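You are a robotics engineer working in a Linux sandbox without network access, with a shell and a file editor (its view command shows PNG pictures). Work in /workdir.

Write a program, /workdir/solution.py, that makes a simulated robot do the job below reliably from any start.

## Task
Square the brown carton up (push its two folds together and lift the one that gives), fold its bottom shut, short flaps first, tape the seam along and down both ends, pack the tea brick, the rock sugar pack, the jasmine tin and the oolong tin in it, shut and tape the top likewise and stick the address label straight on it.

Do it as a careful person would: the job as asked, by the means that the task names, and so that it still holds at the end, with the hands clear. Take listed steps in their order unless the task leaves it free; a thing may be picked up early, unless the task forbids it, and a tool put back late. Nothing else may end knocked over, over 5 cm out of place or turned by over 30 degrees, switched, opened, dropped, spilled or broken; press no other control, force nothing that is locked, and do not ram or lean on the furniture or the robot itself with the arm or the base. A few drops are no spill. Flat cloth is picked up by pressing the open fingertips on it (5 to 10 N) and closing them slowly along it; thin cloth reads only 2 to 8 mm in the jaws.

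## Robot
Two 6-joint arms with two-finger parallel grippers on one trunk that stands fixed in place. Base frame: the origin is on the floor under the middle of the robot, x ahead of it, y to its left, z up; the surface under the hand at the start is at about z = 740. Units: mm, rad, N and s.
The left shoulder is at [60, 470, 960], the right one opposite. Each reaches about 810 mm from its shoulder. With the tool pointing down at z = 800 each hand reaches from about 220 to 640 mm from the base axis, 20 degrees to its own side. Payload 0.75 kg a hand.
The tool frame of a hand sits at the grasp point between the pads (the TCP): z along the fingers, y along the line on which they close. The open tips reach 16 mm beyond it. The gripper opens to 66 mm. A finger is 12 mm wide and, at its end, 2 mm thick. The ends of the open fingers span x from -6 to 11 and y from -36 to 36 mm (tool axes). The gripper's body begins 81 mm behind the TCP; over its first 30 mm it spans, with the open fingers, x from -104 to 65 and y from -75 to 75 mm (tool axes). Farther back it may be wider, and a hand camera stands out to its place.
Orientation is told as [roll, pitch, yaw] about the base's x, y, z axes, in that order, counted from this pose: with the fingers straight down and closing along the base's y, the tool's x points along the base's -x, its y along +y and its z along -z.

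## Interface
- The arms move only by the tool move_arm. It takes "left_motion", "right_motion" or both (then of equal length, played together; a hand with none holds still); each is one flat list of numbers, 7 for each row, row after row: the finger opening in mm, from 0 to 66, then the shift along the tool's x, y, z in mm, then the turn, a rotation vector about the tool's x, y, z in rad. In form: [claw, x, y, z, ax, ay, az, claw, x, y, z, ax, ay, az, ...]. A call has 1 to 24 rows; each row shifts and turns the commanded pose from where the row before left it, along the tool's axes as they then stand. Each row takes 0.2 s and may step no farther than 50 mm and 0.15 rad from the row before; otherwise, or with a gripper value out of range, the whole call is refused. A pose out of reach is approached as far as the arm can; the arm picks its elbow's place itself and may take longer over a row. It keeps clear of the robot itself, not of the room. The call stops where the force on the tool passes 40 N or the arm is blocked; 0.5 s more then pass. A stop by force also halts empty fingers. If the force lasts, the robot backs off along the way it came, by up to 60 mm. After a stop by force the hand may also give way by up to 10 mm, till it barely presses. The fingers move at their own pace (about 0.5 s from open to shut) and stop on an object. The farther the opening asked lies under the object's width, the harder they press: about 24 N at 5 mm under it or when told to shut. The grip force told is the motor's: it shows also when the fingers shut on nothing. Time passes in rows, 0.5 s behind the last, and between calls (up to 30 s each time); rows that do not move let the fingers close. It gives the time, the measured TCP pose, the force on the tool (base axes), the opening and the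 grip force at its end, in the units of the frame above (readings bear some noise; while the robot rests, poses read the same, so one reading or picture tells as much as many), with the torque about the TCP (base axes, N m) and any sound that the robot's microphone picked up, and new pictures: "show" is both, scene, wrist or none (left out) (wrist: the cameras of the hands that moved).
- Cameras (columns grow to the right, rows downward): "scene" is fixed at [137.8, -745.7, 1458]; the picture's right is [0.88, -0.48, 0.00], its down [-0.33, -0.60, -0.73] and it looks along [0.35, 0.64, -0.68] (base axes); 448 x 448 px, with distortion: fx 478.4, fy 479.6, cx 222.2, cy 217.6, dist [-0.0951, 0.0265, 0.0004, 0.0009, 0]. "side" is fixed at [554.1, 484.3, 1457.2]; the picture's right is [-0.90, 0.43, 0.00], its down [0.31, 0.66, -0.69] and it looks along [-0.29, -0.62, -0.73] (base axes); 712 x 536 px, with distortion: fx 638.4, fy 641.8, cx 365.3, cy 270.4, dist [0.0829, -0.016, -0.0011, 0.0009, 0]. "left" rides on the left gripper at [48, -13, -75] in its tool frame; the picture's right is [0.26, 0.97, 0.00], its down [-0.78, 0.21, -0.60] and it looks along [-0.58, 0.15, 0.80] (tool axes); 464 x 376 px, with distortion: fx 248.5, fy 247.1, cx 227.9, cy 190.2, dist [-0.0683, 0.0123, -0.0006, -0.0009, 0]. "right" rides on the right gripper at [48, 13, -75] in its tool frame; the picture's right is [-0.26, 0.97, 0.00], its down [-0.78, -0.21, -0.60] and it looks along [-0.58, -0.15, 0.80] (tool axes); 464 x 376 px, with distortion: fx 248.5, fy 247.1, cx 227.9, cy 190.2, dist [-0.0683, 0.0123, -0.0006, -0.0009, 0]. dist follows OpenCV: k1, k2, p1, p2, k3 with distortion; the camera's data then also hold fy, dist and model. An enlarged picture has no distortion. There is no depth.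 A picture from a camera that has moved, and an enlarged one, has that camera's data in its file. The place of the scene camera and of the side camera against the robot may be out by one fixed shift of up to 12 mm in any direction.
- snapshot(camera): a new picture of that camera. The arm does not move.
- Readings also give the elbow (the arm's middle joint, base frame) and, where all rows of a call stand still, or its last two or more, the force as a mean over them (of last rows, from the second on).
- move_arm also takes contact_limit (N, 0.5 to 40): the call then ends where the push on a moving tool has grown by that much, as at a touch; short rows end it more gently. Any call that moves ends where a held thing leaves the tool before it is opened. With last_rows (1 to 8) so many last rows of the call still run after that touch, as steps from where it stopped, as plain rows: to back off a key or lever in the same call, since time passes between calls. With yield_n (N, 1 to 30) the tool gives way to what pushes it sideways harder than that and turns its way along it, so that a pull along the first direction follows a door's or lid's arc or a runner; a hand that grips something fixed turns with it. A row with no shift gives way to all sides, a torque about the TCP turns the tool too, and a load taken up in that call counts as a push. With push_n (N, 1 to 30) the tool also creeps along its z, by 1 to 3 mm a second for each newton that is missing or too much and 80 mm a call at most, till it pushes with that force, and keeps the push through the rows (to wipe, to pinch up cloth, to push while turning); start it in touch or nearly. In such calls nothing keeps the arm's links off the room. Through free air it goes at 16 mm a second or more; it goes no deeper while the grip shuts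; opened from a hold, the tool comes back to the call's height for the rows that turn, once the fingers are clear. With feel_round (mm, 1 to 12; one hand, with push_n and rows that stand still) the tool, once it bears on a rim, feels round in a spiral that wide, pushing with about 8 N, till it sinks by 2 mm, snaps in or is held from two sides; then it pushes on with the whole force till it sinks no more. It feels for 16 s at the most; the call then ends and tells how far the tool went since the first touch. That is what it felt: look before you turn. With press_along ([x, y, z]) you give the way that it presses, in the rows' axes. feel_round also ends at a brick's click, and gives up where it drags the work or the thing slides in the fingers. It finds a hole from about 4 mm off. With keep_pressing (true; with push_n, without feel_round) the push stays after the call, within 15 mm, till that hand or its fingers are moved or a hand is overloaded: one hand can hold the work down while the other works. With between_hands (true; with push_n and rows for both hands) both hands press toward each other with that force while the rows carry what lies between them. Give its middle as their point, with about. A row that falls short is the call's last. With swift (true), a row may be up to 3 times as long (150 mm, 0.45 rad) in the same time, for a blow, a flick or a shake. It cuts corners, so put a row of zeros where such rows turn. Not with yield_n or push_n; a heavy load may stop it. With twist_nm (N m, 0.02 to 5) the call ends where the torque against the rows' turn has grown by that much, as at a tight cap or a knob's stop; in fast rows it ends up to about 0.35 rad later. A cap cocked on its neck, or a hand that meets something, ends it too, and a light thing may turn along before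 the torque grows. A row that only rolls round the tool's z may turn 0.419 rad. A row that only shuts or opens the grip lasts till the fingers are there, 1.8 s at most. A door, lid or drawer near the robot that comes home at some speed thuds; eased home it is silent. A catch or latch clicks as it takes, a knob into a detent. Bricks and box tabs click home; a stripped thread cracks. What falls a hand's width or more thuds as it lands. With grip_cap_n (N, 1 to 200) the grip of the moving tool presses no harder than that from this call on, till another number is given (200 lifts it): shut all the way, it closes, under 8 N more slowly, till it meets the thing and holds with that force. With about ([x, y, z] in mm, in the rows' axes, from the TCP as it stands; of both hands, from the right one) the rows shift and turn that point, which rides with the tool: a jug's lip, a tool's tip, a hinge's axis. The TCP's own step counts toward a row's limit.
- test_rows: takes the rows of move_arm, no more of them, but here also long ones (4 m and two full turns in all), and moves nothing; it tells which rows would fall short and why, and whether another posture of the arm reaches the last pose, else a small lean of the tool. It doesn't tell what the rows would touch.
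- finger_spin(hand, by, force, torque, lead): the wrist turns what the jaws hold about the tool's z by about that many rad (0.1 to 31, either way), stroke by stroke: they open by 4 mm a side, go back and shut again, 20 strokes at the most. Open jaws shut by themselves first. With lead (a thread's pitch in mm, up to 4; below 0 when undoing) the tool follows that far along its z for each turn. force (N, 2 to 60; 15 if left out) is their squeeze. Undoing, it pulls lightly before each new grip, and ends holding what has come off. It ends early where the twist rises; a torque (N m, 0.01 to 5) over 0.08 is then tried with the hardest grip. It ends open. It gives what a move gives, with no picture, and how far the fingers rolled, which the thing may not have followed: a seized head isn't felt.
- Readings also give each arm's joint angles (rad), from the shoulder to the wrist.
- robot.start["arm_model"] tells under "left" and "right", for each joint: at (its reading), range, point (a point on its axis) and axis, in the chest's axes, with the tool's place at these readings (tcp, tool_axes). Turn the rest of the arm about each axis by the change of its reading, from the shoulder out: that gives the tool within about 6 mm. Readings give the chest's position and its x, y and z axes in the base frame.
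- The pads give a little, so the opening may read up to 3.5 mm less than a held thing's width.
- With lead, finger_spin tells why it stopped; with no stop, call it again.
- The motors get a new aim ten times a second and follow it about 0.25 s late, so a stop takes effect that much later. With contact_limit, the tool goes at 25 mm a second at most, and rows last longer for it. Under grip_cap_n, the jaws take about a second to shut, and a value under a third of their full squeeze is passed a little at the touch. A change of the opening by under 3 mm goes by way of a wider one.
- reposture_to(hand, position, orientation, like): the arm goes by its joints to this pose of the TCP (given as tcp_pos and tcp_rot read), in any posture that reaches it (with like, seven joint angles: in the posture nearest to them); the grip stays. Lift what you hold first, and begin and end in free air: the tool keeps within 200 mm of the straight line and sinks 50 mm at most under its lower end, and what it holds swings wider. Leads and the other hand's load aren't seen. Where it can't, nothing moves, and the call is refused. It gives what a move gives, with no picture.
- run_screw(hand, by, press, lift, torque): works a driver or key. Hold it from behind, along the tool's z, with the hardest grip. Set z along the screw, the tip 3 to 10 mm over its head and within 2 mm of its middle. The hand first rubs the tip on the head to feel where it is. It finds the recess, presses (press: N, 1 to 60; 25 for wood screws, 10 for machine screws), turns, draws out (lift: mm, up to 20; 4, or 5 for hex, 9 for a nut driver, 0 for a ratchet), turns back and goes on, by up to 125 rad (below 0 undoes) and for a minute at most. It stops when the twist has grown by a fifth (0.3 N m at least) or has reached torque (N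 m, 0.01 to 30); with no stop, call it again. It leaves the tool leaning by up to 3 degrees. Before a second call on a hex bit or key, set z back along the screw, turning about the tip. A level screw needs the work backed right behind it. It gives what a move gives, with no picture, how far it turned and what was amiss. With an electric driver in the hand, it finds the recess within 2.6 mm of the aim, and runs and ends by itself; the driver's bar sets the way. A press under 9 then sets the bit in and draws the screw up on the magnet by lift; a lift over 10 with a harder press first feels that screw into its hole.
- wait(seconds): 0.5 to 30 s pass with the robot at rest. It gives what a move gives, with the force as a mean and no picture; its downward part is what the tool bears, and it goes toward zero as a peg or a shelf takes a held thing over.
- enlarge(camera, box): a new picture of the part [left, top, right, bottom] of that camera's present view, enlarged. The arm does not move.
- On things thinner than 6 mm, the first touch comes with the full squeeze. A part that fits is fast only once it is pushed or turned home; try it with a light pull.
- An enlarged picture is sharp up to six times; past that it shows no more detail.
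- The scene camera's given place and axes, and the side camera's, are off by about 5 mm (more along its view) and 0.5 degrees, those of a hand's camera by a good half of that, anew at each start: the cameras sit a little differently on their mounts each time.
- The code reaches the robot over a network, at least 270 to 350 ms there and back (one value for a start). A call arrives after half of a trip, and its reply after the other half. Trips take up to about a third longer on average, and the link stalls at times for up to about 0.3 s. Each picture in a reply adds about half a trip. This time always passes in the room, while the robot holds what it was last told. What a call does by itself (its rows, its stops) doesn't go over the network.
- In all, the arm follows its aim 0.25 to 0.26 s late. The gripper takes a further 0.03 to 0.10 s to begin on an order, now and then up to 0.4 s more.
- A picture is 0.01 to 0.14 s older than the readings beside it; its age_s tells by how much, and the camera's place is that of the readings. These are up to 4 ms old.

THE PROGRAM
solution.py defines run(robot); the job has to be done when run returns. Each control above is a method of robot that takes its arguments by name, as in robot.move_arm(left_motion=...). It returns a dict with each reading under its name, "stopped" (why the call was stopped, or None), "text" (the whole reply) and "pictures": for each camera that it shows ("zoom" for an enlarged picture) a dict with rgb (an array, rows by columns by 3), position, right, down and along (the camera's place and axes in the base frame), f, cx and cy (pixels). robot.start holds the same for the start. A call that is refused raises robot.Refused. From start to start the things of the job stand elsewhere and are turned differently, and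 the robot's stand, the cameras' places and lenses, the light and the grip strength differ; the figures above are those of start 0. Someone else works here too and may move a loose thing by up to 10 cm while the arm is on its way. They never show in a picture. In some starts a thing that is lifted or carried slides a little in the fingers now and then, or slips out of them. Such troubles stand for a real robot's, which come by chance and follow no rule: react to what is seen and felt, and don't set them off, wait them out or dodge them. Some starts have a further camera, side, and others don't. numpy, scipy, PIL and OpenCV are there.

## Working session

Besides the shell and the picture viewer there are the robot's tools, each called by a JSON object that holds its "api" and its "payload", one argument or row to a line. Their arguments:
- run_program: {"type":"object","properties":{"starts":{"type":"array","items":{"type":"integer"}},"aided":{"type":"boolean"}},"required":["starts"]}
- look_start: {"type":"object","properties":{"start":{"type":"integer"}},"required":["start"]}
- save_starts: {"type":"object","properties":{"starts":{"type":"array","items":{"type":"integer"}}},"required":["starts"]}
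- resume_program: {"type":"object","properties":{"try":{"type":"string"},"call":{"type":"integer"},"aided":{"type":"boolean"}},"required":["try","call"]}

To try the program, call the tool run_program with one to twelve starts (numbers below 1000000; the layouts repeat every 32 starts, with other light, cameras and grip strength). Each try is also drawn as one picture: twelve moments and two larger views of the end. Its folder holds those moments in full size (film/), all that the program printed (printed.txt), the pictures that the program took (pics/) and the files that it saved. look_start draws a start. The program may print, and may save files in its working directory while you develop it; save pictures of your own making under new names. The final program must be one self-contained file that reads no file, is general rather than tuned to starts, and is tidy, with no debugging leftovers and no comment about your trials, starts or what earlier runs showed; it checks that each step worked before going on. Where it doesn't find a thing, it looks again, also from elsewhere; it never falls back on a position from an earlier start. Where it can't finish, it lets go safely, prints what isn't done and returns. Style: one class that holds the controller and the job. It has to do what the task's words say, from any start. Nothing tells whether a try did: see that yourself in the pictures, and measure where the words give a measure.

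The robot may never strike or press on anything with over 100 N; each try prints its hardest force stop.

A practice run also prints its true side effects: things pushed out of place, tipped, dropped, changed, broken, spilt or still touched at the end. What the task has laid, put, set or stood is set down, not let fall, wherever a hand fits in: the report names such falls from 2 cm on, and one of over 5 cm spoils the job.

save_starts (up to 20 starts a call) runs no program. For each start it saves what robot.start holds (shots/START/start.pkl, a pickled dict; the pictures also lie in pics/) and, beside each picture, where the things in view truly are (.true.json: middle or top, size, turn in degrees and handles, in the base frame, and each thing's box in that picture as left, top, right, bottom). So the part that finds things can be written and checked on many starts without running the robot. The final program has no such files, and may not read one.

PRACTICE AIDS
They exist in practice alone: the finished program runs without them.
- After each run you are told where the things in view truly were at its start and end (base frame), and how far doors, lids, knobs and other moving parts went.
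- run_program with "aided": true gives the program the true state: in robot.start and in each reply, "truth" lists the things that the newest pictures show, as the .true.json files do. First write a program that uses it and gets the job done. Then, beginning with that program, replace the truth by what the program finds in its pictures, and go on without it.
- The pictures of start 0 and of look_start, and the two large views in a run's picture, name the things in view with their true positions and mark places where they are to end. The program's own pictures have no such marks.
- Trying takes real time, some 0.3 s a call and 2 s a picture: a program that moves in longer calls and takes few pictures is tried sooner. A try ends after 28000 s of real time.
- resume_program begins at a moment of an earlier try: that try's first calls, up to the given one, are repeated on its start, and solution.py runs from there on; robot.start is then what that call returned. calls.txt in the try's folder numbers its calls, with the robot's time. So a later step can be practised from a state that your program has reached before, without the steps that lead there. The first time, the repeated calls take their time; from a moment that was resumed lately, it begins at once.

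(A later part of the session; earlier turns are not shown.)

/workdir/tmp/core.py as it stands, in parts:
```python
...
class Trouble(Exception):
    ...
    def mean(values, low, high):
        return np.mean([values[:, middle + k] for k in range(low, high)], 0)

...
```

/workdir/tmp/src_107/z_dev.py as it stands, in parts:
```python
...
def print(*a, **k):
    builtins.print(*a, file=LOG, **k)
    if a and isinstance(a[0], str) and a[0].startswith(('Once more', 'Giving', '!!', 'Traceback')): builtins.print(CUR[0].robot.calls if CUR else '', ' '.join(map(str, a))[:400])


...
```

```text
truly, at the start (base frame, mm): brown carton middle [358.0, -143.0, 742.0], turned -73.0 degrees; tea brick middle [596.0, -23.0, 753.0], turned -87.0 degrees; brown carton inside top [315.0, -156.0, 823.0], turned -73.0 degrees; rock sugar pack middle [435.0, 116.0, 758.0], turned -93.0 degrees; jasmine tin middle [313.0, 61.0, 760.0], turned 118.0 degrees; oolong tin middle [331.0, 201.0, 760.0], turned -8.0 degrees; address label middle [529.0, 144.0, 815.0], turned -109.0 degrees; brown carton left wall middle [349.0, -114.0, 748.0], turned to 2.0 degrees (shut 90.0, open 0.0); brown carton left bottom flap middle [265.0, -139.0, 748.0], turned to 0.0 degrees (shut 90.0, open 0.0); brown carton front bottom flap middle [270.0, -169.0, 742.0], turned to 0.0 degrees (shut 90.0, open 0.0); brown carton left top flap middle [432.0, -88.0, 748.0], turned to 0.0 degrees (shut 90.0, open 0.0); brown carton front top flap middle [445.0, -116.0, 742.0], turned to 0.0 degrees (shut 90.0, open 0.0); brown carton back wall middle [405.0, -295.0, 751.0], turned to 178.0 degrees (shut 90.0, open 0.0); brown carton back bottom flap middle [317.0, -322.0, 751.0], turned to 0.0 degrees (shut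 90.0, open 0.0); label feeder middle [560.0, 133.0, 777.0], turned -109.0 degrees; brown carton right wall middle [414.0, -324.0, 745.0], turned to 2.0 degrees (shut 90.0, open 0.0)
truly, at the end (base frame, mm): brown carton middle [469.0, -173.0, 792.0], turned -69.0 degrees; address label middle [423.0, -189.0, 845.0], turned -159.0 degrees; brown carton back top flap middle [354.0, -217.0, 843.0], turned to 90.0 degrees (shut 90.0, open 0.0); brown carton right top flap middle [418.0, -269.0, 839.0], turned to 89.9 degrees (shut 90.0, open 0.0); brown carton back wall middle [316.0, -232.0, 792.0], turned to 90.1 degrees (shut 90.0, open 0.0); brown carton right wall middle [432.0, -307.0, 792.0], turned to 89.9 degrees (shut 90.0, open 0.0); brown carton front top flap middle [431.0, -188.0, 843.0], turned to 90.2 degrees (shut 90.0, open 0.0); brown carton left top flap middle [367.0, -136.0, 839.0], turned to 89.9 degrees (shut 90.0, open 0.0); label feeder middle [560.0, 133.0, 777.0], turned -109.0 degrees; red tape gun middle [455.0, -543.0, 769.0], turned 17.0 degrees; brown carton left wall middle [353.0, -98.0, 792.0], turned to 89.9 degrees (shut 90.0, open 0.0)
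truly, parts that move: brown carton left wall turns from 90 (shut) to 0 (open) degrees: 2 at the start, 2 to 135 on the way, 89.9 at the end; brown carton left bottom flap turns from 90 (shut) to 0 (open) degrees: 0 at the start, 0 to 115.9 on the way, 89.7 at the end; brown carton front bottom flap turns from 90 (shut) to 0 (open) degrees: 0 at the start, 0 to 90.3 on the way, 90 at the end; brown carton left top flap turns from 90 (shut) to 0 (open) degrees: 0 at the start, 0 to 120.5 on the way, 89.9 at the end; brown carton front top flap turns from 90 (shut) to 0 (open) degrees: 0 at the start, -3.1 to 90.3 on the way, 90.2 at the end; brown carton back wall turns from 90 (shut) to 0 (open) degrees: 178 at the start, 45 to 178 on the way, 90.1 at the end; brown carton back bottom flap turns from 90 (shut) to 0 (open) degrees: 0 at the start, -2.1 to 90.3 on the way, 90 at the end; brown carton right wall turns from 90 (shut) to 0 (open) degrees: 2 at the start, 2 to 135 on the way, 89.9 at the end
The carton is packed, taped and labelled.

start 98: the program ran to its end; ended at 1445 s after 675 calls; force stops 0; side effects: none; picture: runs/111_start98/film.png
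truly, at the start (base frame, mm): tea brick middle [478.0, 72.0, 753.0], turned 84.0 degrees; brown carton inside top [418.0, -179.0, 823.0], turned -103.0 degrees; rock sugar pack middle [521.0, 254.0, 758.0], turned 140.0 degrees; jasmine tin middle [300.0, 67.0, 760.0], turned 56.0 degrees; oolong tin middle [357.0, 168.0, 760.0], turned -128.0 degrees; address label middle [647.0, 147.0, 815.0], turned -103.0 degrees; brown carton back wall middle [426.0, -344.0, 751.0], turned to 178.0 degrees (shut 90.0, open 0.0); brown carton back bottom flap middle [337.0, -324.0, 751.0], turned to 0.0 degrees (shut 90.0, open 0.0); brown carton front bottom flap middle [372.0, -168.0, 742.0], turned to 0.0 degrees (shut 90.0, open 0.0); brown carton left wall middle [468.0, -159.0, 748.0], turned to 2.0 degrees (shut 90.0, open 0.0); brown carton left bottom flap middle [382.0, -140.0, 748.0], turned to 0.0 degrees (shut 90.0, open 0.0); brown carton right wall middle [420.0, -374.0, 745.0], turned to 2.0 degrees (shut 90.0, open 0.0); brown carton right bottom flap middle [334.0, -355.0, 745.0], turned to -0.0 degrees (shut 90.0, open 0.0); brown carton back top flap middle [515.0, -364.0, 751.0], turned to 0.0 degrees (shut 90.0, open 0.0); brown carton front top flap middle [550.0, -208.0, 742.0], turned to 0.0 degrees (shut 90.0, open 0.0); brown carton left top flap middle [553.0, -178.0, 748.0], turned to 0.0 degrees (shut 90.0, open 0.0)
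truly, at the end (base frame, mm): brown carton middle [488.0, -178.0, 792.0], turned -69.0 degrees; address label middle [447.0, -197.0, 845.0], turned -160.0 degrees; brown carton back top flap middle [373.0, -222.0, 843.0], turned to 89.9 degrees (shut 90.0, open 0.0); brown carton right top flap middle [436.0, -274.0, 839.0], turned to 89.8 degrees (shut 90.0, open 0.0); brown carton back wall middle [335.0, -237.0, 792.0], turned to 90.3 degrees (shut 90.0, open 0.0); brown carton right wall middle [450.0, -312.0, 792.0], turned to 89.7 degrees (shut 90.0, open 0.0); brown carton front top flap middle [450.0, -193.0, 843.0], turned to 90.1 degrees (shut 90.0, open 0.0); brown carton left top flap middle [386.0, -141.0, 839.0], turned to 89.8 degrees (shut 90.0, open 0.0); brown carton left wall middle [372.0, -103.0, 792.0], turned to 89.7 degrees (shut 90.0, open 0.0)
truly, parts that move: brown carton back wall turns from 90 (shut) to 0 (open) degrees: 178 at the start, 45 to 178 on the way, 90.3 at the end; brown carton back bottom flap turns from 90 (shut) to 0 (open) degrees: 0 at the start, -4.3 to 90.3 on the way, 90 at the end; brown carton front bottom flap turns from 90 (shut) to 0 (open) degrees: 0 at the start, 0 to 90.3 on the way, 90 at the end; brown carton left wall turns from 90 (shut) to 0 (open) degrees: 2 at the start, 2 to 135 on the way, 89.7 at the end; brown carton left bottom flap turns from 90 (shut) to 0 (open) degrees: 0 at the start, 0 to 119.2 on the way, 89.7 at the end; brown carton right wall turns from 90 (shut) to 0 (open) degrees: 2 at the start, 2 to 135 on the way, 89.7 at the end; brown carton right bottom flap turns from 90 (shut) to 0 (open) degrees: -0 at the start, -0 to 103.3 on the way, 89.7 at the end; brown carton back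 top flap turns from 90 (shut) to 0 (open) degrees: 0 at the start, -1.1 to 90.3 on the way, 89.9 at the end
Once more, as the label has been moved.
The carton is packed, taped and labelled.

start 100: the program ran to its end; ended at 1518 s after 706 calls; force stops 0; side effects: none; picture: runs/111_start100/film.png
truly, at the start (base frame, mm): brown carton middle [489.0, -121.0, 742.0], turned -101.0 degrees; tea brick middle [353.0, 30.0, 753.0], turned 17.0 degrees; brown carton inside top [445.0, -113.0, 823.0], turned -101.0 degrees; rock sugar pack middle [385.0, 131.0, 758.0], turned 15.0 degrees; jasmine tin middle [569.0, 210.0, 760.0], turned -175.0 degrees; oolong tin middle [355.0, 274.0, 760.0], turned -142.0 degrees; address label middle [640.0, 66.0, 815.0], turned -88.0 degrees; brown carton left bottom flap middle [408.0, -75.0, 748.0], turned to 0.0 degrees (shut 90.0, open 0.0); brown carton front bottom flap middle [399.0, -104.0, 742.0], turned to 0.0 degrees (shut 90.0, open 0.0); brown carton back bottom flap middle [370.0, -262.0, 751.0], turned to 0.0 degrees (shut 90.0, open 0.0); brown carton left wall middle [494.0, -91.0, 748.0], turned to 2.0 degrees (shut 90.0, open 0.0); brown carton right bottom flap middle [368.0, -292.0, 745.0], turned to -0.0 degrees (shut 90.0, open 0.0); brown carton back wall middle [460.0, -278.0, 751.0], turned to 178.0 degrees (shut 90.0, open 0.0); brown carton right wall middle [454.0, -308.0, 745.0], turned to 2.0 degrees (shut 90.0, open 0.0); brown carton left top flap middle [580.0, -107.0, 748.0], turned to 0.0 degrees (shut 90.0, open 0.0); brown carton front top flap middle [579.0, -138.0, 742.0], turned to 0.0 degrees (shut 90.0, open 0.0)
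truly, at the end (base frame, mm): brown carton middle [474.0, -171.0, 792.0], turned -70.0 degrees; address label middle [433.0, -185.0, 845.0], turned -160.0 degrees; brown carton right top flap middle [421.0, -266.0, 839.0], turned to 90.0 degrees (shut 90.0, open 0.0); brown carton back top flap middle [358.0, -214.0, 843.0], turned to 89.9 degrees (shut 90.0, open 0.0); brown carton back wall middle [320.0, -227.0, 792.0], turned to 90.2 degrees (shut 90.0, open 0.0); brown carton right wall middle [435.0, -305.0, 792.0], turned to 89.8 degrees (shut 90.0, open 0.0); brown carton front top flap middle [436.0, -185.0, 843.0], turned to 90.3 degrees (shut 90.0, open 0.0); brown carton left top flap middle [373.0, -132.0, 839.0], turned to 90.0 degrees (shut 90.0, open 0.0); red tape gun middle [489.0, -496.0, 769.0], turned 8.0 degrees; brown carton left wall middle [359.0, -94.0, 792.0], turned to 89.8 degrees (shut 90.0, open 0.0)
truly, parts that move: brown carton left bottom flap turns from 90 (shut) to 0 (open) degrees: 0 at the start, 0 to 114.5 on the way, 89.7 at the end; brown carton front bottom flap turns from 90 (shut) to 0 (open) degrees: 0 at the start, -3.7 to 90.3 on the way, 90 at the end; brown carton back bottom flap turns from 90 (shut) to 0 (open) degrees: 0 at the start, -3.3 to 90.3 on the way, 90 at the end; brown carton left wall turns from 90 (shut) to 0 (open) degrees: 2 at the start, 2 to 135 on the way, 89.8 at the end; brown carton right bottom flap turns from 90 (shut) to 0 (open) degrees: -0 at the start, -0 to 107.6 on the way, 89.7 at the end; brown carton back wall turns from 90 (shut) to 0 (open) degrees: 178 at the start, 45 to 178 on the way, 90.2 at the end; brown carton right wall turns from 90 (shut) to 0 (open) degrees: 2 at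 the start, 2 to 135 on the way, 89.8 at the end; brown carton left top flap turns from 90 (shut) to 0 (open) degrees: 0 at the start, -0.6 to 116.1 on the way, 90 at the end
The carton is packed, taped and labelled.

start 101: the program ran to its end; ended at 1538 s after 742 calls; force stops 0; side effects: none; picture: runs/111_start101/film.png
truly, at the start (base frame, mm): brown carton middle [463.0, -113.0, 742.0], turned -91.0 degrees; tea brick middle [404.0, 112.0, 753.0], turned 110.0 degrees; brown carton inside top [418.0, -113.0, 823.0], turned -91.0 degrees; rock sugar pack middle [493.0, 223.0, 758.0], turned -88.0 degrees; jasmine tin middle [306.0, 56.0, 760.0], turned 52.0 degrees; oolong tin middle [340.0, 227.0, 760.0], turned 83.0 degrees; address label middle [585.0, 110.0, 815.0], turned -83.0 degrees; brown carton left bottom flap middle [376.0, -82.0, 748.0], turned to 0.0 degrees (shut 90.0, open 0.0); brown carton front bottom flap middle [372.0, -112.0, 742.0], turned to 0.0 degrees (shut 90.0, open 0.0); brown carton left wall middle [463.0, -83.0, 748.0], turned to 2.0 degrees (shut 90.0, open 0.0); brown carton back bottom flap middle [370.0, -272.0, 751.0], turned to 0.0 degrees (shut 90.0, open 0.0); brown carton right bottom flap middle [374.0, -302.0, 745.0], turned to -0.0 degrees (shut 90.0, open 0.0); brown carton back wall middle [462.0, -273.0, 751.0], turned to 178.0 degrees (shut 90.0, open 0.0); brown carton left top flap middle [551.0, -84.0, 748.0], turned to 0.0 degrees (shut 90.0, open 0.0); brown carton front top flap middle [554.0, -114.0, 742.0], turned to 0.0 degrees (shut 90.0, open 0.0); label feeder middle [618.0, 114.0, 777.0], turned -83.0 degrees
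truly, at the end (base frame, mm): brown carton middle [474.0, -179.0, 792.0], turned -71.0 degrees; address label middle [434.0, -196.0, 845.0], turned -161.0 degrees; brown carton right top flap middle [420.0, -273.0, 839.0], turned to 90.0 degrees (shut 90.0, open 0.0); brown carton back top flap middle [358.0, -219.0, 843.0], turned to 90.0 degrees (shut 90.0, open 0.0); brown carton back wall middle [319.0, -232.0, 792.0], turned to 90.1 degrees (shut 90.0, open 0.0); brown carton right wall middle [433.0, -311.0, 792.0], turned to 89.9 degrees (shut 90.0, open 0.0); brown carton front top flap middle [436.0, -192.0, 843.0], turned to 90.2 degrees (shut 90.0, open 0.0); brown carton left top flap middle [373.0, -138.0, 839.0], turned to 90.0 degrees (shut 90.0, open 0.0); brown carton left wall middle [360.0, -100.0, 792.0], turned to 89.9 degrees (shut 90.0, open 0.0); red tape gun middle [537.0, -503.0, 769.0], turned 25.0 degrees; label feeder middle [618.0, 114.0, 777.0], turned -83.0 degrees
truly, parts that move: brown carton left bottom flap turns from 90 (shut) to 0 (open) degrees: 0 at the start, 0 to 119.1 on the way, 89.7 at the end; brown carton front bottom flap turns from 90 (shut) to 0 (open) degrees: 0 at the start, 0 to 90.3 on the way, 90 at the end; brown carton left wall turns from 90 (shut) to 0 (open) degrees: 2 at the start, 2 to 135 on the way, 89.9 at the end; brown carton back bottom flap turns from 90 (shut) to 0 (open) degrees: 0 at the start, -2.3 to 90.3 on the way, 90 at the end; brown carton right bottom flap turns from 90 (shut) to 0 (open) degrees: -0 at the start, -0 to 103.7 on the way, 89.7 at the end; brown carton back wall turns from 90 (shut) to 0 (open) degrees: 178 at the start, 45 to 178 on the way, 90.1 at the end; brown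 carton left top flap turns from 90 (shut) to 0 (open) degrees: 0 at the start, 0 to 120.1 on the way, 90 at the end; brown carton front top flap turns from 90 (shut) to 0 (open) degrees: 0 at the start, -2.6 to 90.3 on the way, 90.2 at the end
Once more, as the rock sugar pack has been moved.
The carton is packed, taped and labelled.

start 105: the program ran to its end; ended at 1507 s after 720 calls; force stops 0; side effects: none; picture: runs/111_start105/film.png
truly, at the start (base frame, mm): brown carton middle [501.0, -147.0, 742.0], turned -89.0 degrees; tea brick middle [439.0, 146.0, 753.0], turned 173.0 degrees; brown carton inside top [457.0, -148.0, 823.0], turned -89.0 degrees; rock sugar pack middle [330.0, 125.0, 758.0], turned 40.0 degrees; jasmine tin middle [383.0, 19.0, 760.0], turned -51.0 degrees; oolong tin middle [582.0, 240.0, 760.0], turned 167.0 degrees; address label middle [620.0, 72.0, 815.0], turned -78.0 degrees; brown carton left bottom flap middle [413.0, -119.0, 748.0], turned to 0.0 degrees (shut 90.0, open 0.0); brown carton front bottom flap middle [410.0, -149.0, 742.0], turned to 0.0 degrees (shut 90.0, open 0.0); brown carton left wall middle [501.0, -117.0, 748.0], turned to 2.0 degrees (shut 90.0, open 0.0); brown carton back bottom flap middle [413.0, -309.0, 751.0], turned to 0.0 degrees (shut 90.0, open 0.0); brown carton back wall middle [505.0, -307.0, 751.0], turned to 178.0 degrees (shut 90.0, open 0.0); brown carton right bottom flap middle [418.0, -339.0, 745.0], turned to -0.0 degrees (shut 90.0, open 0.0); brown carton left top flap middle [588.0, -115.0, 748.0], turned to 0.0 degrees (shut 90.0, open 0.0); brown carton front top flap middle [593.0, -145.0, 742.0], turned to 0.0 degrees (shut 90.0, open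 0.0); brown carton right wall middle [505.0, -337.0, 745.0], turned to 2.0 degrees (shut 90.0, open 0.0)
truly, at the end (base frame, mm): brown carton middle [485.0, -183.0, 792.0], turned -70.0 degrees; address label middle [444.0, -199.0, 845.0], turned -160.0 degrees; brown carton back top flap middle [369.0, -224.0, 843.0], turned to 90.0 degrees (shut 90.0, open 0.0); brown carton right top flap middle [432.0, -277.0, 839.0], turned to 90.0 degrees (shut 90.0, open 0.0); brown carton back wall middle [331.0, -238.0, 792.0], turned to 90.1 degrees (shut 90.0, open 0.0); brown carton right wall middle [445.0, -315.0, 792.0], turned to 89.9 degrees (shut 90.0, open 0.0); brown carton front top flap middle [447.0, -196.0, 843.0], turned to 90.3 degrees (shut 90.0, open 0.0); brown carton left top flap middle [384.0, -143.0, 839.0], turned to 90.0 degrees (shut 90.0, open 0.0); brown carton left wall middle [371.0, -105.0, 792.0], turned to 89.9 degrees (shut 90.0, open 0.0); red tape gun middle [485.0, -591.0, 769.0], turned 14.0 degrees
truly, parts that move: brown carton left bottom flap turns from 90 (shut) to 0 (open) degrees: 0 at the start, 0 to 111.2 on the way, 89.7 at the end; brown carton front bottom flap turns from 90 (shut) to 0 (open) degrees: 0 at the start, 0 to 90.3 on the way, 90 at the end; brown carton left wall turns from 90 (shut) to 0 (open) degrees: 2 at the start, 2 to 135 on the way, 89.9 at the end; brown carton back bottom flap turns from 90 (shut) to 0 (open) degrees: 0 at the start, -2.1 to 90.3 on the way, 90 at the end; brown carton back wall turns from 90 (shut) to 0 (open) degrees: 178 at the start, 45 to 178 on the way, 90.1 at the end; brown carton right bottom flap turns from 90 (shut) to 0 (open) degrees: -0 at the start, -0 to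 105.8 on the way, 89.7 at the end; brown carton left top flap turns from 90 (shut) to 0 (open) degrees: 0 at the start, 0 to 113 on the way, 90 at the end; brown carton front top flap turns from 90 (shut) to 0 (open) degrees: 0 at the start, -2.2 to 90.3 on the way, 90.3 at the end
Once more, as the oolong tin has been moved.
The carton is packed, taped and labelled.

start 122: the program ran to its end; ended at 1742 s after 803 calls; force stops 0; side effects: none; picture: runs/111_start122/film.png
truly, at the start (base frame, mm): brown carton middle [478.0, -203.0, 742.0], turned -76.0 degrees; tea brick middle [399.0, -20.0, 753.0], turned 44.0 degrees; brown carton inside top [434.0, -214.0, 823.0], turned -76.0 degrees; rock sugar pack middle [400.0, 83.0, 758.0], turned 89.0 degrees; jasmine tin middle [294.0, 65.0, 760.0], turned -40.0 degrees; oolong tin middle [301.0, 167.0, 760.0], turned 73.0 degrees; address label middle [523.0, 42.0, 815.0], turned -56.0 degrees; brown carton back bottom flap middle [426.0, -380.0, 751.0], turned to 0.0 degrees (shut 90.0, open 0.0); brown carton back wall middle [515.0, -359.0, 751.0], turned to 178.0 degrees (shut 90.0, open 0.0); brown carton right bottom flap middle [437.0, -408.0, 745.0], turned to -0.0 degrees (shut 90.0, open 0.0); brown carton right wall middle [522.0, -388.0, 745.0], turned to 2.0 degrees (shut 90.0, open 0.0); brown carton front bottom flap middle [389.0, -224.0, 742.0], turned to 0.0 degrees (shut 90.0, open 0.0); brown carton back top flap middle [604.0, -337.0, 751.0], turned to -0.0 degrees (shut 90.0, open 0.0); brown carton left bottom flap middle [386.0, -194.0, 748.0], turned to 0.0 degrees (shut 90.0, open 0.0); brown carton right top flap middle [607.0, -367.0, 745.0], turned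 to -0.0 degrees (shut 90.0, open 0.0); brown carton left wall middle [471.0, -174.0, 748.0], turned to 2.0 degrees (shut 90.0, open 0.0)
truly, at the end (base frame, mm): brown carton middle [489.0, -194.0, 792.0], turned -71.0 degrees; address label middle [448.0, -205.0, 845.0], turned -160.0 degrees; brown carton back top flap middle [373.0, -235.0, 843.0], turned to 89.8 degrees (shut 90.0, open 0.0); brown carton right top flap middle [435.0, -289.0, 839.0], turned to 90.0 degrees (shut 90.0, open 0.0); brown carton back wall middle [334.0, -249.0, 792.0], turned to 90.2 degrees (shut 90.0, open 0.0); brown carton right wall middle [448.0, -327.0, 792.0], turned to 89.8 degrees (shut 90.0, open 0.0); brown carton front top flap middle [450.0, -208.0, 843.0], turned to 90.3 degrees (shut 90.0, open 0.0); brown carton left top flap middle [388.0, -154.0, 839.0], turned to 90.0 degrees (shut 90.0, open 0.0); label feeder middle [550.0, 60.0, 777.0], turned -56.0 degrees; brown carton left wall middle [374.0, -116.0, 792.0], turned to 89.8 degrees (shut 90.0, open 0.0); red tape gun middle [452.0, -620.0, 769.0], turned 3.0 degrees
truly, parts that move: brown carton back bottom flap turns from 90 (shut) to 0 (open) degrees: 0 at the start, -3.3 to 90.3 on the way, 90 at the end; brown carton back wall turns from 90 (shut) to 0 (open) degrees: 178 at the start, 45 to 178 on the way, 90.2 at the end; brown carton right bottom flap turns from 90 (shut) to 0 (open) degrees: -0 at the start, -0 to 110.7 on the way, 89.7 at the end; brown carton right wall turns from 90 (shut) to 0 (open) degrees: 2 at the start, 2 to 135 on the way, 89.8 at the end; brown carton front bottom flap turns from 90 (shut) to 0 (open) degrees: 0 at the start, -2.5 to 90.3 on the way, 90 at the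 end; brown carton back top flap turns from 90 (shut) to 0 (open) degrees: -0 at the start, -0.9 to 90.3 on the way, 89.8 at the end; brown carton left bottom flap turns from 90 (shut) to 0 (open) degrees: 0 at the start, 0 to 118 on the way, 89.7 at the end; brown carton right top flap turns from 90 (shut) to 0 (open) degrees: -0 at the start, -0 to 103.2 on the way, 90 at the end
Once more, as the arm stopped: stopped in row 9 (right hand): the held thing left the tool; the commanded pose is now the measured one.
Once more, as the oolong tin has been moved.
Once more, as the tape gun or the carton has shifted.
Once more, as the tape does not take.
The carton is packed, taped and labelled.
```

```bash
cd /workdir; cp solution.py tmp/final_111.py; python3 dev/ends.py 111 && cp tmp/o.png tmp/ends111.png; python3 dev/walls.py 111 && cp tmp/o.png tmp/walls111.png; grep -n "does not hold everywhere" -B45 -A6 solution.py; ls runs/111_start110/pics | grep png | sort -n | tail -40 | tr '\n' ' '
```

```text
runs/111_start100 [(208, 210), (285, 287), (611, 613), (683, 685)]
runs/111_start101 [(210, 212), (287, 289), (660, 662), (728, 730)]
runs/111_start103 [(245, 247), (321, 323), (686, 688), (760, 762)]
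runs/111_start104 [(209, 212), (283, 285), (624, 626), (694, 696)]
runs/111_start105 [(213, 215), (289, 291), (632, 634), (701, 703)]
runs/111_start110 [(202, 204), (318, 320), (662, 664), (735, 737), (762, 764), (834, 836), (861, 863), (932, 934)]
runs/111_start119 [(230, 232), (305, 307), (616, 618), (684, 686)]
runs/111_start122 [(222, 224), (300, 303), (311, 313), (622, 624), (674, 676), (717, 719), (787, 789)]
runs/111_start125 [(264, 266), (335, 337), (686, 688), (754, 756)]
runs/111_start87 [(237, 239), (313, 315), (339, 341), (609, 611), (686, 688)]
runs/111_start96 [(274, 276), (597, 599), (664, 666)]
runs/111_start98 [(205, 207), (280, 282), (578, 580), (647, 649)]
1918-        spots = [((side * END, 0, top - down), X * side) for side in (-1, 1) for down in (10, 30)]
1919-        spots += [((along, 0, top), Z) for along in range(-100, 101, 20)]
1920-        points, normals = (np.array(values) for values in zip(*spots))
1921-        taped = np.zeros(len(spots), bool)
1922-        for view in views:
1923-            across = placed(points[:, None] + Y * np.array([-10, 10, -45, 45])[:, None], place)
1924-            warmth = sample(view.warmth, project(view, across))
1925-            lane, beside = warmth[:, :2].mean(1), warmth[:, 2:].mean(1)
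1926-            sight_line = (view.pose[0] - across[:, 0]) @ turn(Z, place[2])
1927-            facing = (sight_line * normals).sum(1) > 0.25 * np.linalg.norm(sight_line, axis=1)
1928-            taped |= facing & (lane > 1.08) & (lane > beside + 0.22)
1929-        return (~taped).sum()
1930-
1931-    def amiss_for_taping(self):
1932-        """Whether the gun has turned in the fingers, or the carton has left its place."""
1933-        return self.arms['right'].load.axes[0, 0] < cos(14) or self.astray(1.3)
1934-
1935-    def tape_once(self):
1936-        """One strip from end to end. Tells whether it went on in one piece."""
1937-        right = self.arms['right']
1938-        self.park('left')
1939-        if right.load.name:
1940-            self.see_gun_in_hand()
1941-            self.see_carton(('left',), [SPRUNG])
1942-            if self.roller()[0] < -260 or self.amiss_for_taping():
1943-                self.lay_gun_down()
1944-        if not right.load.name:
1945-            self.line_up()
1946-            self.take_gun()
1947-        self.hang_gun()
1948-        self.see_carton(('left',), [SPRUNG])
1949-        if self.amiss_for_taping():
1950-            raise Trouble('the tape gun or the carton has shifted')
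1951-        self.press_flaps()
1952-        return self.lay_tape()
1953-
1954-    def tape(self):
1955-        """Tapes the seam, and again where the sound or a look tells that tape is missing."""
1956-        for _ in range(3):
1957-            if not self.attempt(self.tape_once, tries=7):
1958-                print('Once more, as the tape broke off.')
1959-                self.attempt(self.tape_once, tries=5)
1960-            self.attempt(self.put_gun_back, tries=6)
1961-            if not self.attempt(self.bare_spots):
1962-                return
1963:        raise Trouble('the tape does not hold everywhere')
1964-
1965-    # ------------------------------------------------------------------------------------- moving the whole carton
1966-
1967-    def end_ways(self, stops):
1968-        """Poses for a fingertip of each hand at the carton's end walls.
1969-
827_right.png 828_scene.png 829_side.png 830_scene.png 831_right.png 832_left.png 833_side.png 834_right.png 836_left.png 838_left.png 839_right.png 840_scene.png 841_side.png 842_scene.png 843_side.png 844_right.png 851_right.png 852_scene.png 853_side.png 857_right.png 861_right.png 863_left.png 864_scene.png 865_side.png 903_right.png 905_right.png 908_right.png 916_scene.png 917_side.png 918_right.png 924_left.png 925_right.png 926_scene.png 927_side.png 928_scene.png 929_right.png 930_left.png 931_side.png 932_right.png 934_left.png 
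```

View /workdir/tmp/ends111.png

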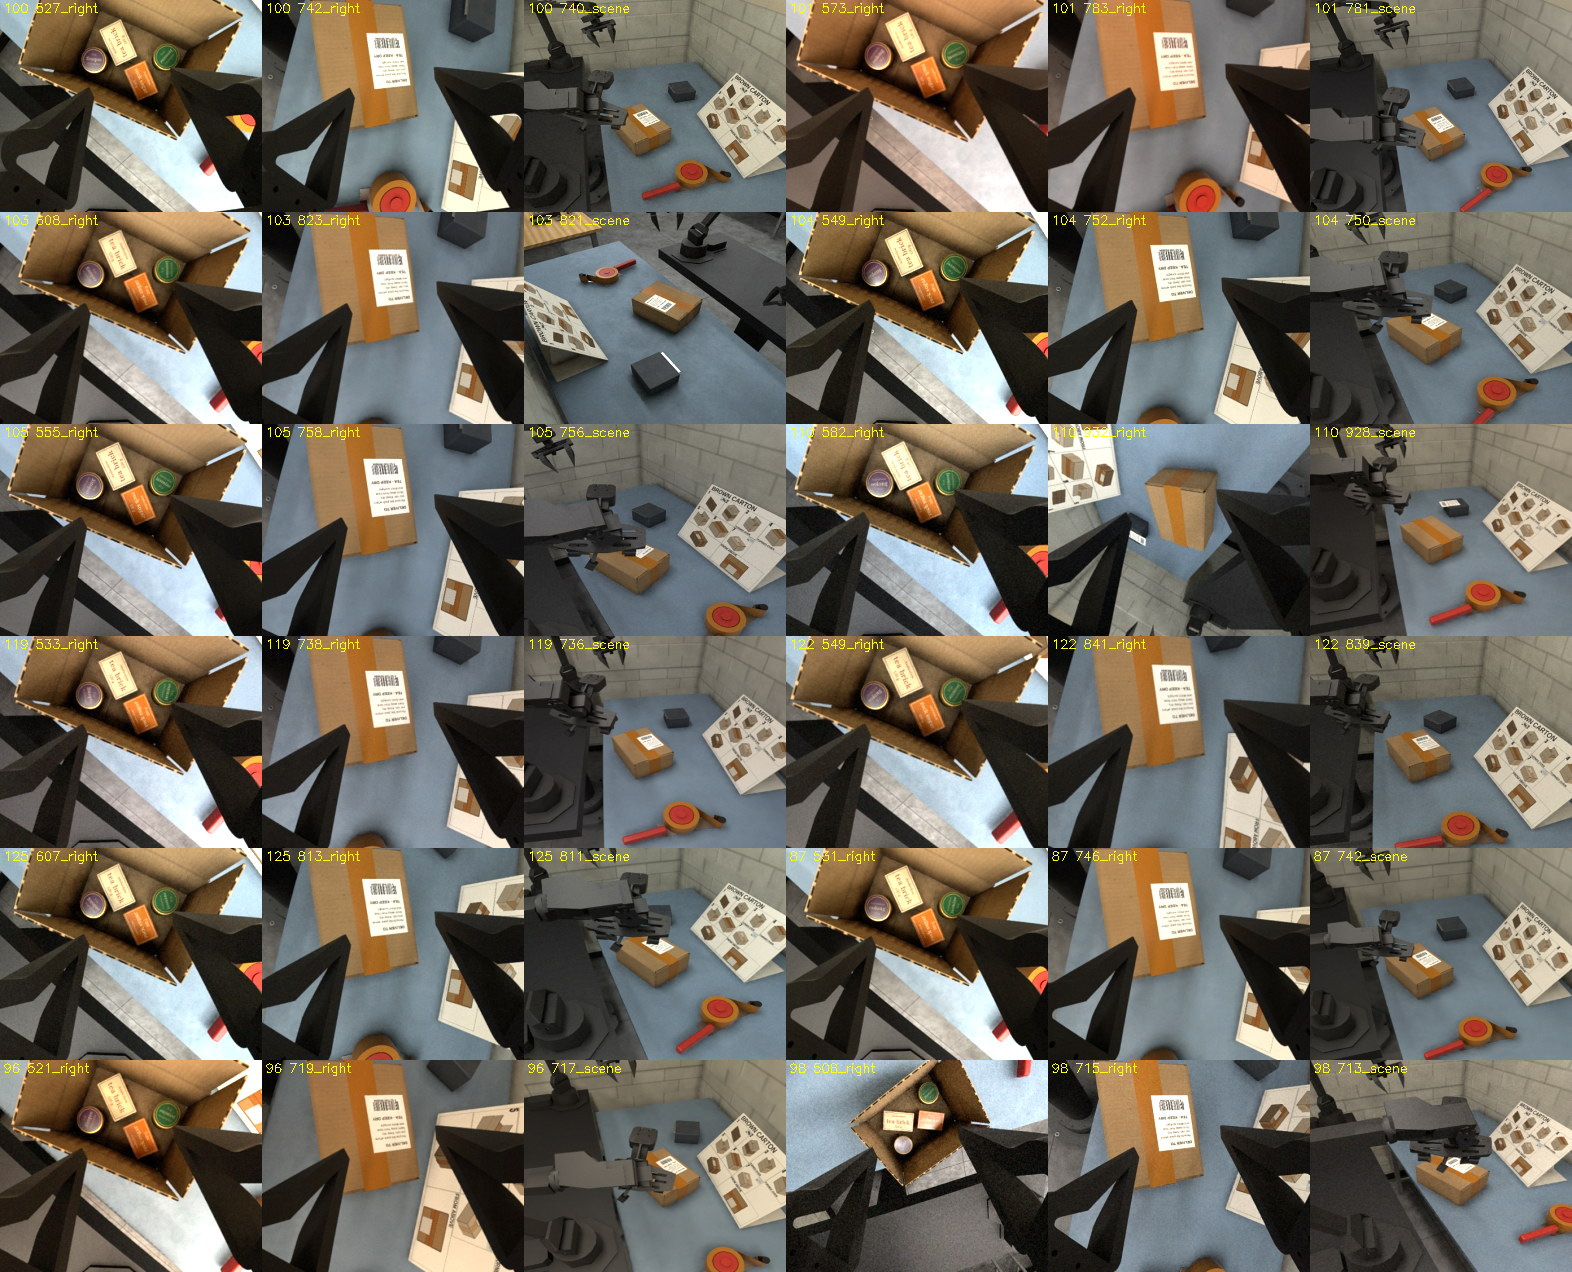

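View /workdir/tmp/walls111.png

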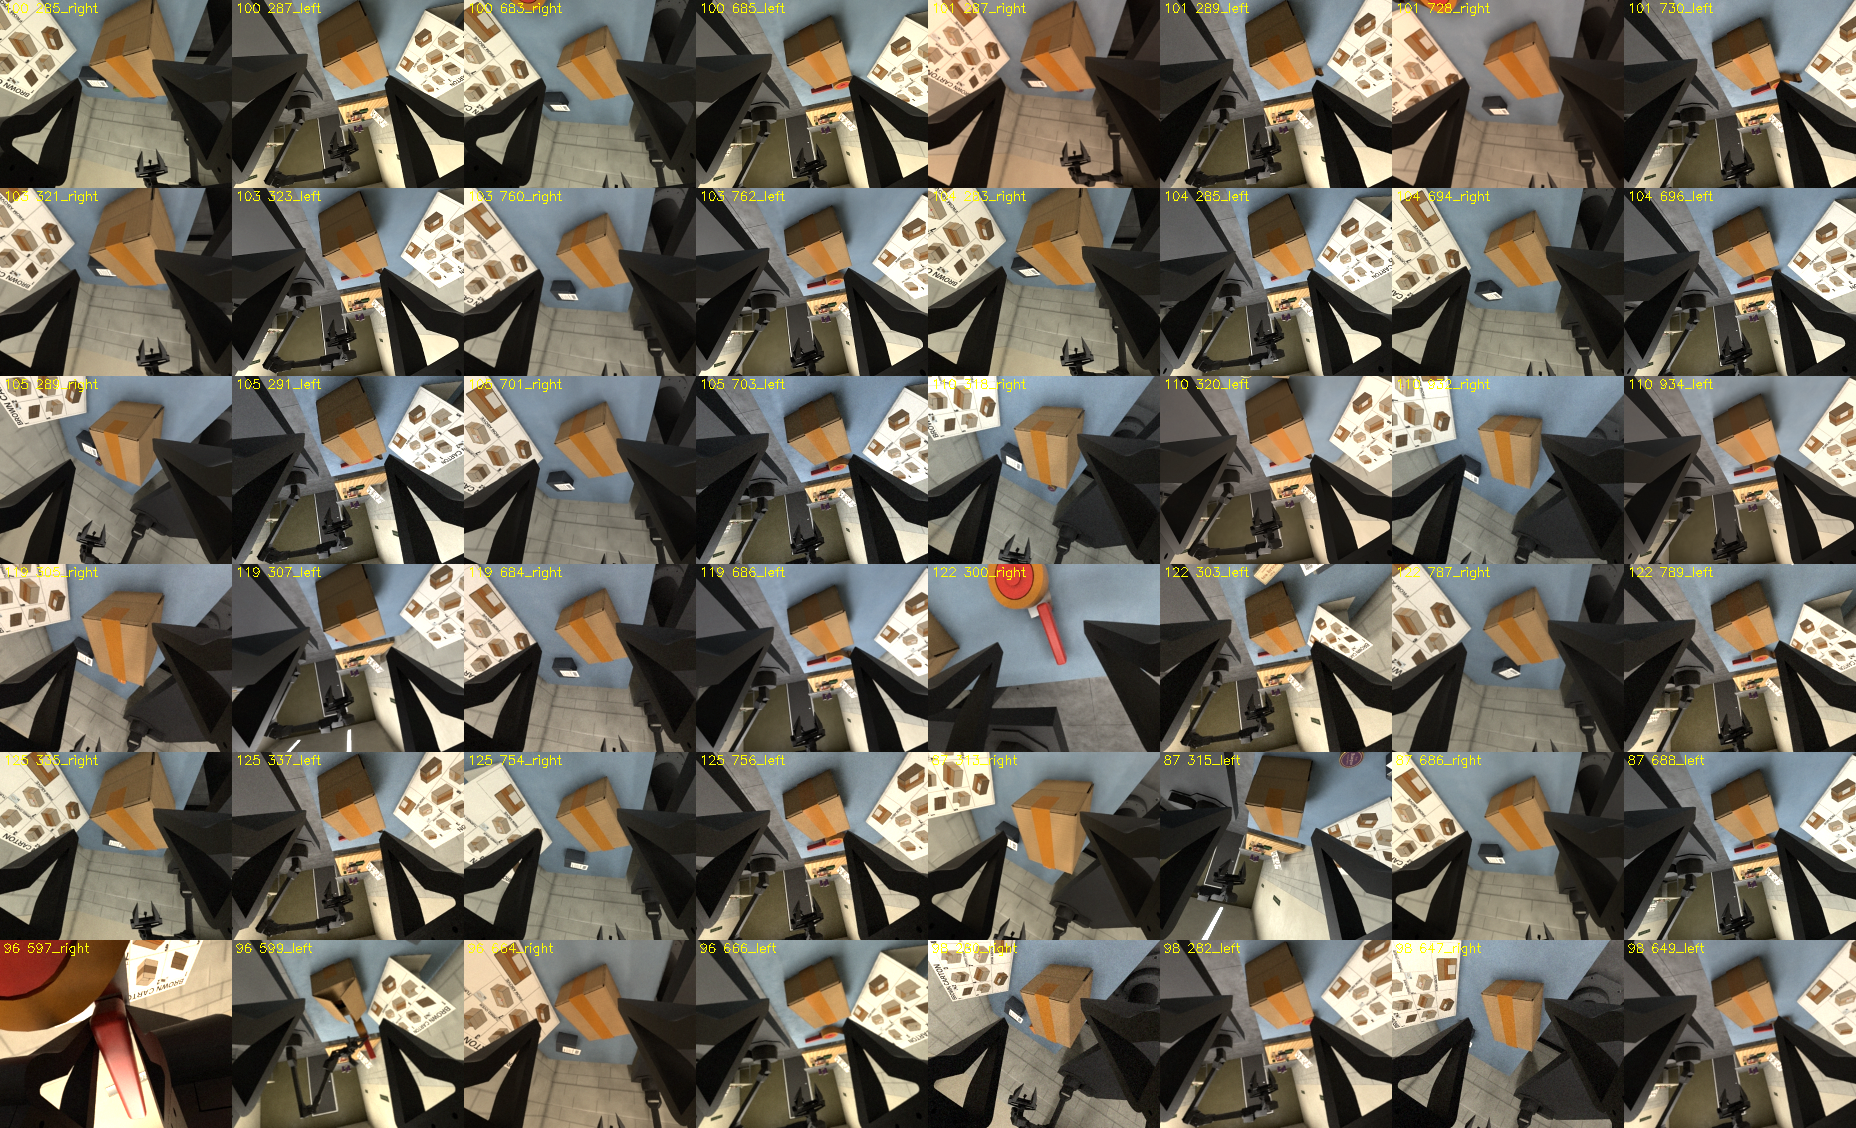

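```bash
cd /workdir && sed -n 1905,1918p solution.py; grep -n "warmth" solution.py; grep -n "^def view_of\|^def analyse\|^class View\|def snap\|def look_from\|def viewed\|def take_view" -A16 solution.py | head -90; grep -ln "bare_spots\|lane > " tmp/*.py dev/*.py | head; cat tmp/off.py | head -40; cat runs/111_start110/pics/932_right.json | tr -d ' \n'
```

```text
        self.go('left', (*shifted(self.aim('left'), Z * 20), Z * 0), step=10)
        self.go('right', self.rolling((END + 60, 90, 175, 0)), step=25)
        return whole

    def bare_spots(self):
        """How many spots along the seam and down its two ends show no tape."""
        self.see_carton(states=[SPRUNG])
        place, top = self.places['carton'], self.top_height()
        views = self.snap(*self.cameras)
        for hand, side in (('right', -1), ('left', 1)):
            views.append(self.look_at(hand, placed((side * END, 0, top - 15), place), (220, 290, 360), (40, 50, 60),
                                      azimuths=place[2] + 90 + side * 90 + np.arange(-45, 46, 15), margin=35))
            self.park(hand)
        spots = [((side * END, 0, top - down), X * side) for side in (-1, 1) for down in (10, 30)]
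465:    """Each pixel's warmth, and which pixels may belong to what, judged by their colour against the table's."""
1048:        view.warmth, view.masks = colour_masks(view.rgb, np.median(camera.tints or [PLAIN_TINT], 0))
1924:            warmth = sample(view.warmth, project(view, across))
1925:            lane, beside = warmth[:, :2].mean(1), warmth[:, 2:].mean(1)
1051:    def snap(self, *names):
1052-        return [self.view(name, self.robot.snapshot(camera=name)['pictures'][name]) for name in names]
1053-
1054-    def viewpoints(self, hand, target, distances, tilts, azimuths=range(0, 360, 30), margin=50):
1055-        """Joint angles at which a hand's camera has the target in view ahead of the fingers."""
1056-        ray = frame(HAND_CAMERA[hand][1], X)
1057-        poses = []
1058-        for tilt in tilts:
1059-            for azimuth in azimuths:
1060-                along = heading(azimuth) * sin(tilt) - Z * cos(tilt)
1061-                for roll in range(0, 360, 30):
1062-                    axes = frame(along, heading(azimuth + 180)) @ turn(Z, roll) @ ray.T
1063-                    poses += [(target - along * d - axes @ HAND_CAMERA[hand][0], axes) for d in distances]
1064-        joints, slack = self.solve(hand, *map(np.array, zip(*poses)))
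1065-        joints = joints[(slack > 35) & (joint_room(joints) > 0.25)]
1066-        joints = joints[self.clearance(hand, joints) > margin] if len(joints) else joints
1067-        if not len(joints):
--
1074:    def look_from(self, hand, goal):
1075-        self.travel(hand, goal, WIDE, show='wrist')
1076-        return self.view(hand, self.reading['pictures'][hand])
1077-
1078-    def look_at(self, hand, target, distances=(260, 340, 420), tilts=(15, 30, 45), **options):
1079-        """A picture of the target from the nearest good viewpoint."""
1080-        joints = self.viewpoints(hand, target, distances, tilts, **options)
1081-        ways = np.linalg.norm((joints - self.arms[hand].goal) * JOINT_LEVER, axis=1)
1082-        return self.look_from(hand, joints[ways.argmin()])
1083-
1084-    def park(self, *hands):
1085-        for hand in hands or HANDS:
1086-            if np.any(self.arms[hand].goal != PARKED[hand]):
1087-                self.travel(hand, PARKED[hand], WIDE)
1088-
1089-    # ------------------------------------------------------------------------------------------------- calibration
1090-
tmp/core.py
tmp/final_108.py
tmp/final_109.py
tmp/final_111.py
import sys,time,pickle,json,glob,os; sys.path.insert(0,'tmp')
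os.system('cat src/[a-x]_*.py > tmp/core.py')
from core import *
np.set_printoptions(precision=1,suppress=True,linewidth=200)
def load(n,s,tag):
    c,d,r,T=pickle.load(open(f'runs/{n:03d}_start{s}/st_{tag}.pkl','rb')); j=Packer.__new__(Packer); j.__dict__.update(d); j.reading=r; j.T=T; return j
def draw(v,shapes=(),z=1.0,gain=1.3):
    im=cv2.resize((v.rgb*gain).clip(0,255).astype(np.uint8),None,fx=z,fy=z,interpolation=cv2.INTER_CUBIC)
    for parts in shapes:
        for p in outline(v,parts)[1]: cv2.circle(im,tuple(((p+.5)*z*8-4).astype(int)),6,(0,255,0),-1,shift=3)
    return im
def sheet(ims,cols,out='tmp/o.png'):
    h,w=max(i.shape[0] for i in ims),max(i.shape[1] for i in ims); S=np.zeros((-(-len(ims)//cols)*h,cols*w,3),np.uint8)
    for k,i in enumerate(ims): S[k//cols*h:k//cols*h+i.shape[0],k%cols*w:k%cols*w+i.shape[1]]=i; cv2.putText(S,str(k),(k%cols*w+3,k//cols*h+14),0,.5,(255,255,0))
    cv2.imwrite(out,S[...,::-1])
def pic_view(j,path,s,flipped=False):
    from PIL import Image
    d=json.load(open(path[:-4]+'.json')); d['rgb']=np.array(Image.open(path).convert('RGB')); name=path.split('_')[-1][:-4]
    v=make_view(d); v.camera=name
    if name in HANDS:
        st=pickle.load(open(f'shots/{s%32}/start.pkl','rb')); A0=Rotation.from_euler('xyz',st[name+'_tcp_rot']).as_matrix()@DOWN; v0=make_view(st['pictures'][name])
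        A=v.told[1]@v0.told[1].T@A0; p=v.told[0]-A@A0.T@(v0.told[0]-st[name+'_tcp_pos'])
        v.tool=p,A; v.joints=inverse(name,p,A,flipped)[0]
    j.locate(v); v.warmth,v.masks=colour_masks(v.rgb,np.median(j.cameras[name].tints or [PLAIN_TINT],0)); return v
{"position":[360.1,-540.7,1103.4],"right":[-0.88,-0.2141,-0.424],"down":[-0.4722,0.4902,0.7326],"along":[0.051,0.8449,-0.5325],"f":248.5,"cx":227.9,"cy":190.2,"fy":247.1,"dist":[-0.0683,0.0123,-0.0006,-0.0009,0],"model":"radial","age_s":0.118}
```

```bash
cd /workdir && python3 - <<'E'
import cv2,numpy as np
L=lambda s,p:cv2.imread(f'runs/111_start{s}/pics/{p}.png')
n=lambda i:np.clip(i*(100/i.mean()),0,255).astype(np.uint8)
h=lambda i:cv2.resize(n(i),(232,188),interpolation=cv2.INTER_AREA)
a=np.hstack([n(L(110,'735_right')),n(L(110,'737_left')),np.vstack([np.hstack([h(L(96,'274_right')),h(L(96,'276_left'))]),np.hstack([h(L(122,'311_right')),h(L(122,'313_left'))])])])
cv2.imwrite('tmp/o68.png',a)
E
```

```text
(no output)
```

View /workdir/tmp/o68.png

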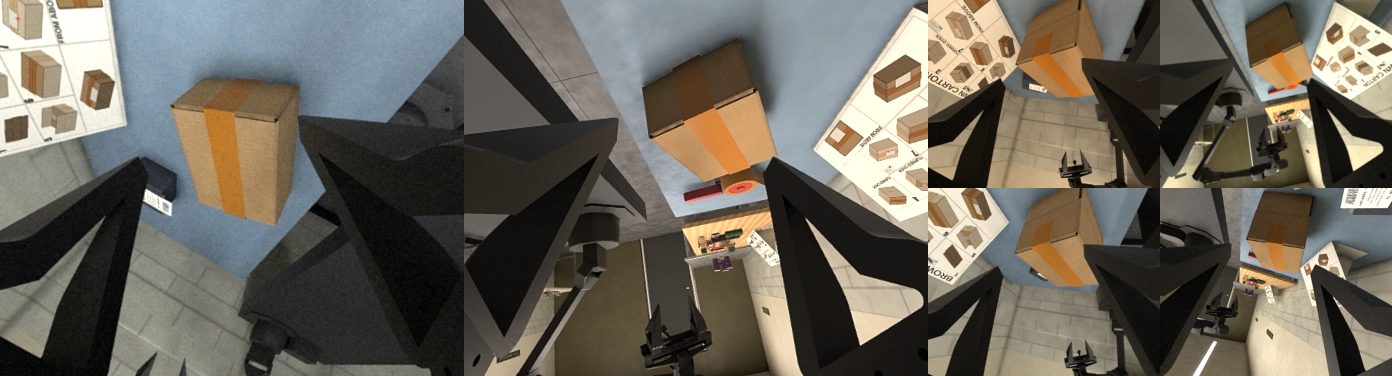

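```bash
cd /workdir && sed -n 462,482p solution.py; sed -n 1036,1050p solution.py; grep -n "tints" solution.py; grep -n "def table_tint" -A8 solution.py; cat > tmp/w5.py <<'E'
from off import *
from PIL import Image
def tint_of(rgb,box):
    x0,y0,x1,y1=box; return rgb[y0:y1,x0:x1].reshape(-1,3)
R={'735_right':dict(table=(330,10,380,60),pts=dict(wall_tape=[(222,97),(224,88)],wall_card=[(195,97),(262,97),(198,88),(258,88)],top_tape=[(222,130),(228,180)],top_card=[(192,130),(258,135)])),
   '737_left':dict(table=(130,5,170,40),pts=dict(wall_tape=[(236,98),(230,85),(226,70)],wall_card=[(200,112),(268,85),(195,95),(262,72)],top_tape=[(245,125),(262,160)],top_card=[(215,140),(283,110)]))}
import inspect
for k,d in R.items():
    rgb=np.array(Image.open(f'runs/111_start110/pics/{k}.png').convert('RGB'))
    print(k,'table',np.median(tint_of(rgb,d['table']),0))
    for n,ps in d['pts'].items(): print('  ',n,[np.median(rgb[y-2:y+3,x-2:x+3].reshape(-1,3),0).astype(int).tolist() for x,y in ps])
E
python3 tmp/w5.py
```

```text
def colour_masks(rgb, tint):
    """Each pixel's warmth, and which pixels may belong to what, judged by their colour against the table's."""
    warm, green, light = chroma(rgb)
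    warm, green, light = warm - tint[0], green - tint[1], light / tint[2]
    table = (warm < 0.1) & (np.abs(green) < 0.09) & (light > 0.3)
    grey = (np.abs(warm - 0.25) < 0.17) & (np.abs(green) < 0.09)
    pink = (warm > 0.3) & (green < -0.11)
    glare = (warm > 0.12) & (warm < 0.4) & (light > 0.85)
    return warm, {'table': table,
                  'coloured': ~table & ~grey & (light > 0.15),
                  'lit': ~table & (light > np.where(grey, 0.8, 0.15)),
                  'dark': grey & (light < 0.8),
                  'white': grey & (light > 1.1),
                  'card': (warm > 0.62) & (warm < 1.12) & (np.abs(green - 0.06) < 0.09) & (light > 0.25),
                  'red': (warm > 0.7) & (green < -0.2),
                  'pink': pink,
                  'not pink': ~pink,
                  'tea brick': (warm > 0.44) & (warm < 0.7) & (np.abs(green - 0.04) < 0.07) & (light > 0.95),
                  'rock sugar pack': (warm > np.where(green < 0.02, 0.7, 1.15)) & (green > -0.12) & (light > 0.5),
    def locate(self, view):
        arm = self.arms.get(view.camera, SimpleNamespace(offset=0, shift=0))
        view.pose = self.camera_pose(view, arm.offset, arm.shift, self.cameras[view.camera].mount)

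    def view(self, name, picture):
        view, camera = make_view(picture), self.cameras[name]
        view.camera = name
        if name in HANDS:
            view.joints, view.tool = self.told_joints(name), self.told_pose(name)
        self.locate(view)
        tint = table_tint(view) if len(camera.tints) < 9 else None
        camera.tints += [] if tint is None else [tint]
        view.warmth, view.masks = colour_masks(view.rgb, np.median(camera.tints or [PLAIN_TINT], 0))
        return view

688:        self.cameras = {name: SimpleNamespace(mount=np.zeros(6), tints=[], first=make_view(picture))
1046:        tint = table_tint(view) if len(camera.tints) < 9 else None
1047:        camera.tints += [] if tint is None else [tint]
1048:        view.warmth, view.masks = colour_masks(view.rgb, np.median(camera.tints or [PLAIN_TINT], 0))
454:def table_tint(view):
455-    """The table's chroma in this picture: that of the coolest part of what lies where the table is."""
456-    pixels = project(view, grid((290, -700, TABLE), (600, 400, TABLE), (40, 90, 1)))
457-    values = sample(np.dstack(chroma(view.rgb)), pixels[((pixels > 0) & (pixels < view.size - 1)).all(1)])
458-    if len(values) < 200:
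459-        return None
460-    values = values[values[:, 2] >= np.percentile(values[:, 2], 40)]
461-    return np.median(values[values[:, 0] <= np.percentile(values[:, 0], 35)], 0)
462-
735_right table [ 86.  99. 110.]
   wall_tape [[84, 59, 34], [78, 59, 36]]
   wall_card [[80, 66, 46], [78, 65, 46], [79, 65, 46], [69, 57, 39]]
   top_tape [[126, 82, 29], [121, 78, 29]]
   top_card [[123, 99, 71], [120, 97, 69]]
737_left table [150. 159. 166.]
   wall_tape [[81, 55, 31], [81, 55, 31], [69, 46, 26]]
   wall_card [[74, 58, 38], [76, 60, 40], [69, 54, 35], [76, 60, 40]]
   top_tape [[211, 133, 64], [219, 136, 61]]
   top_card [[188, 143, 96], [205, 156, 106]]
```

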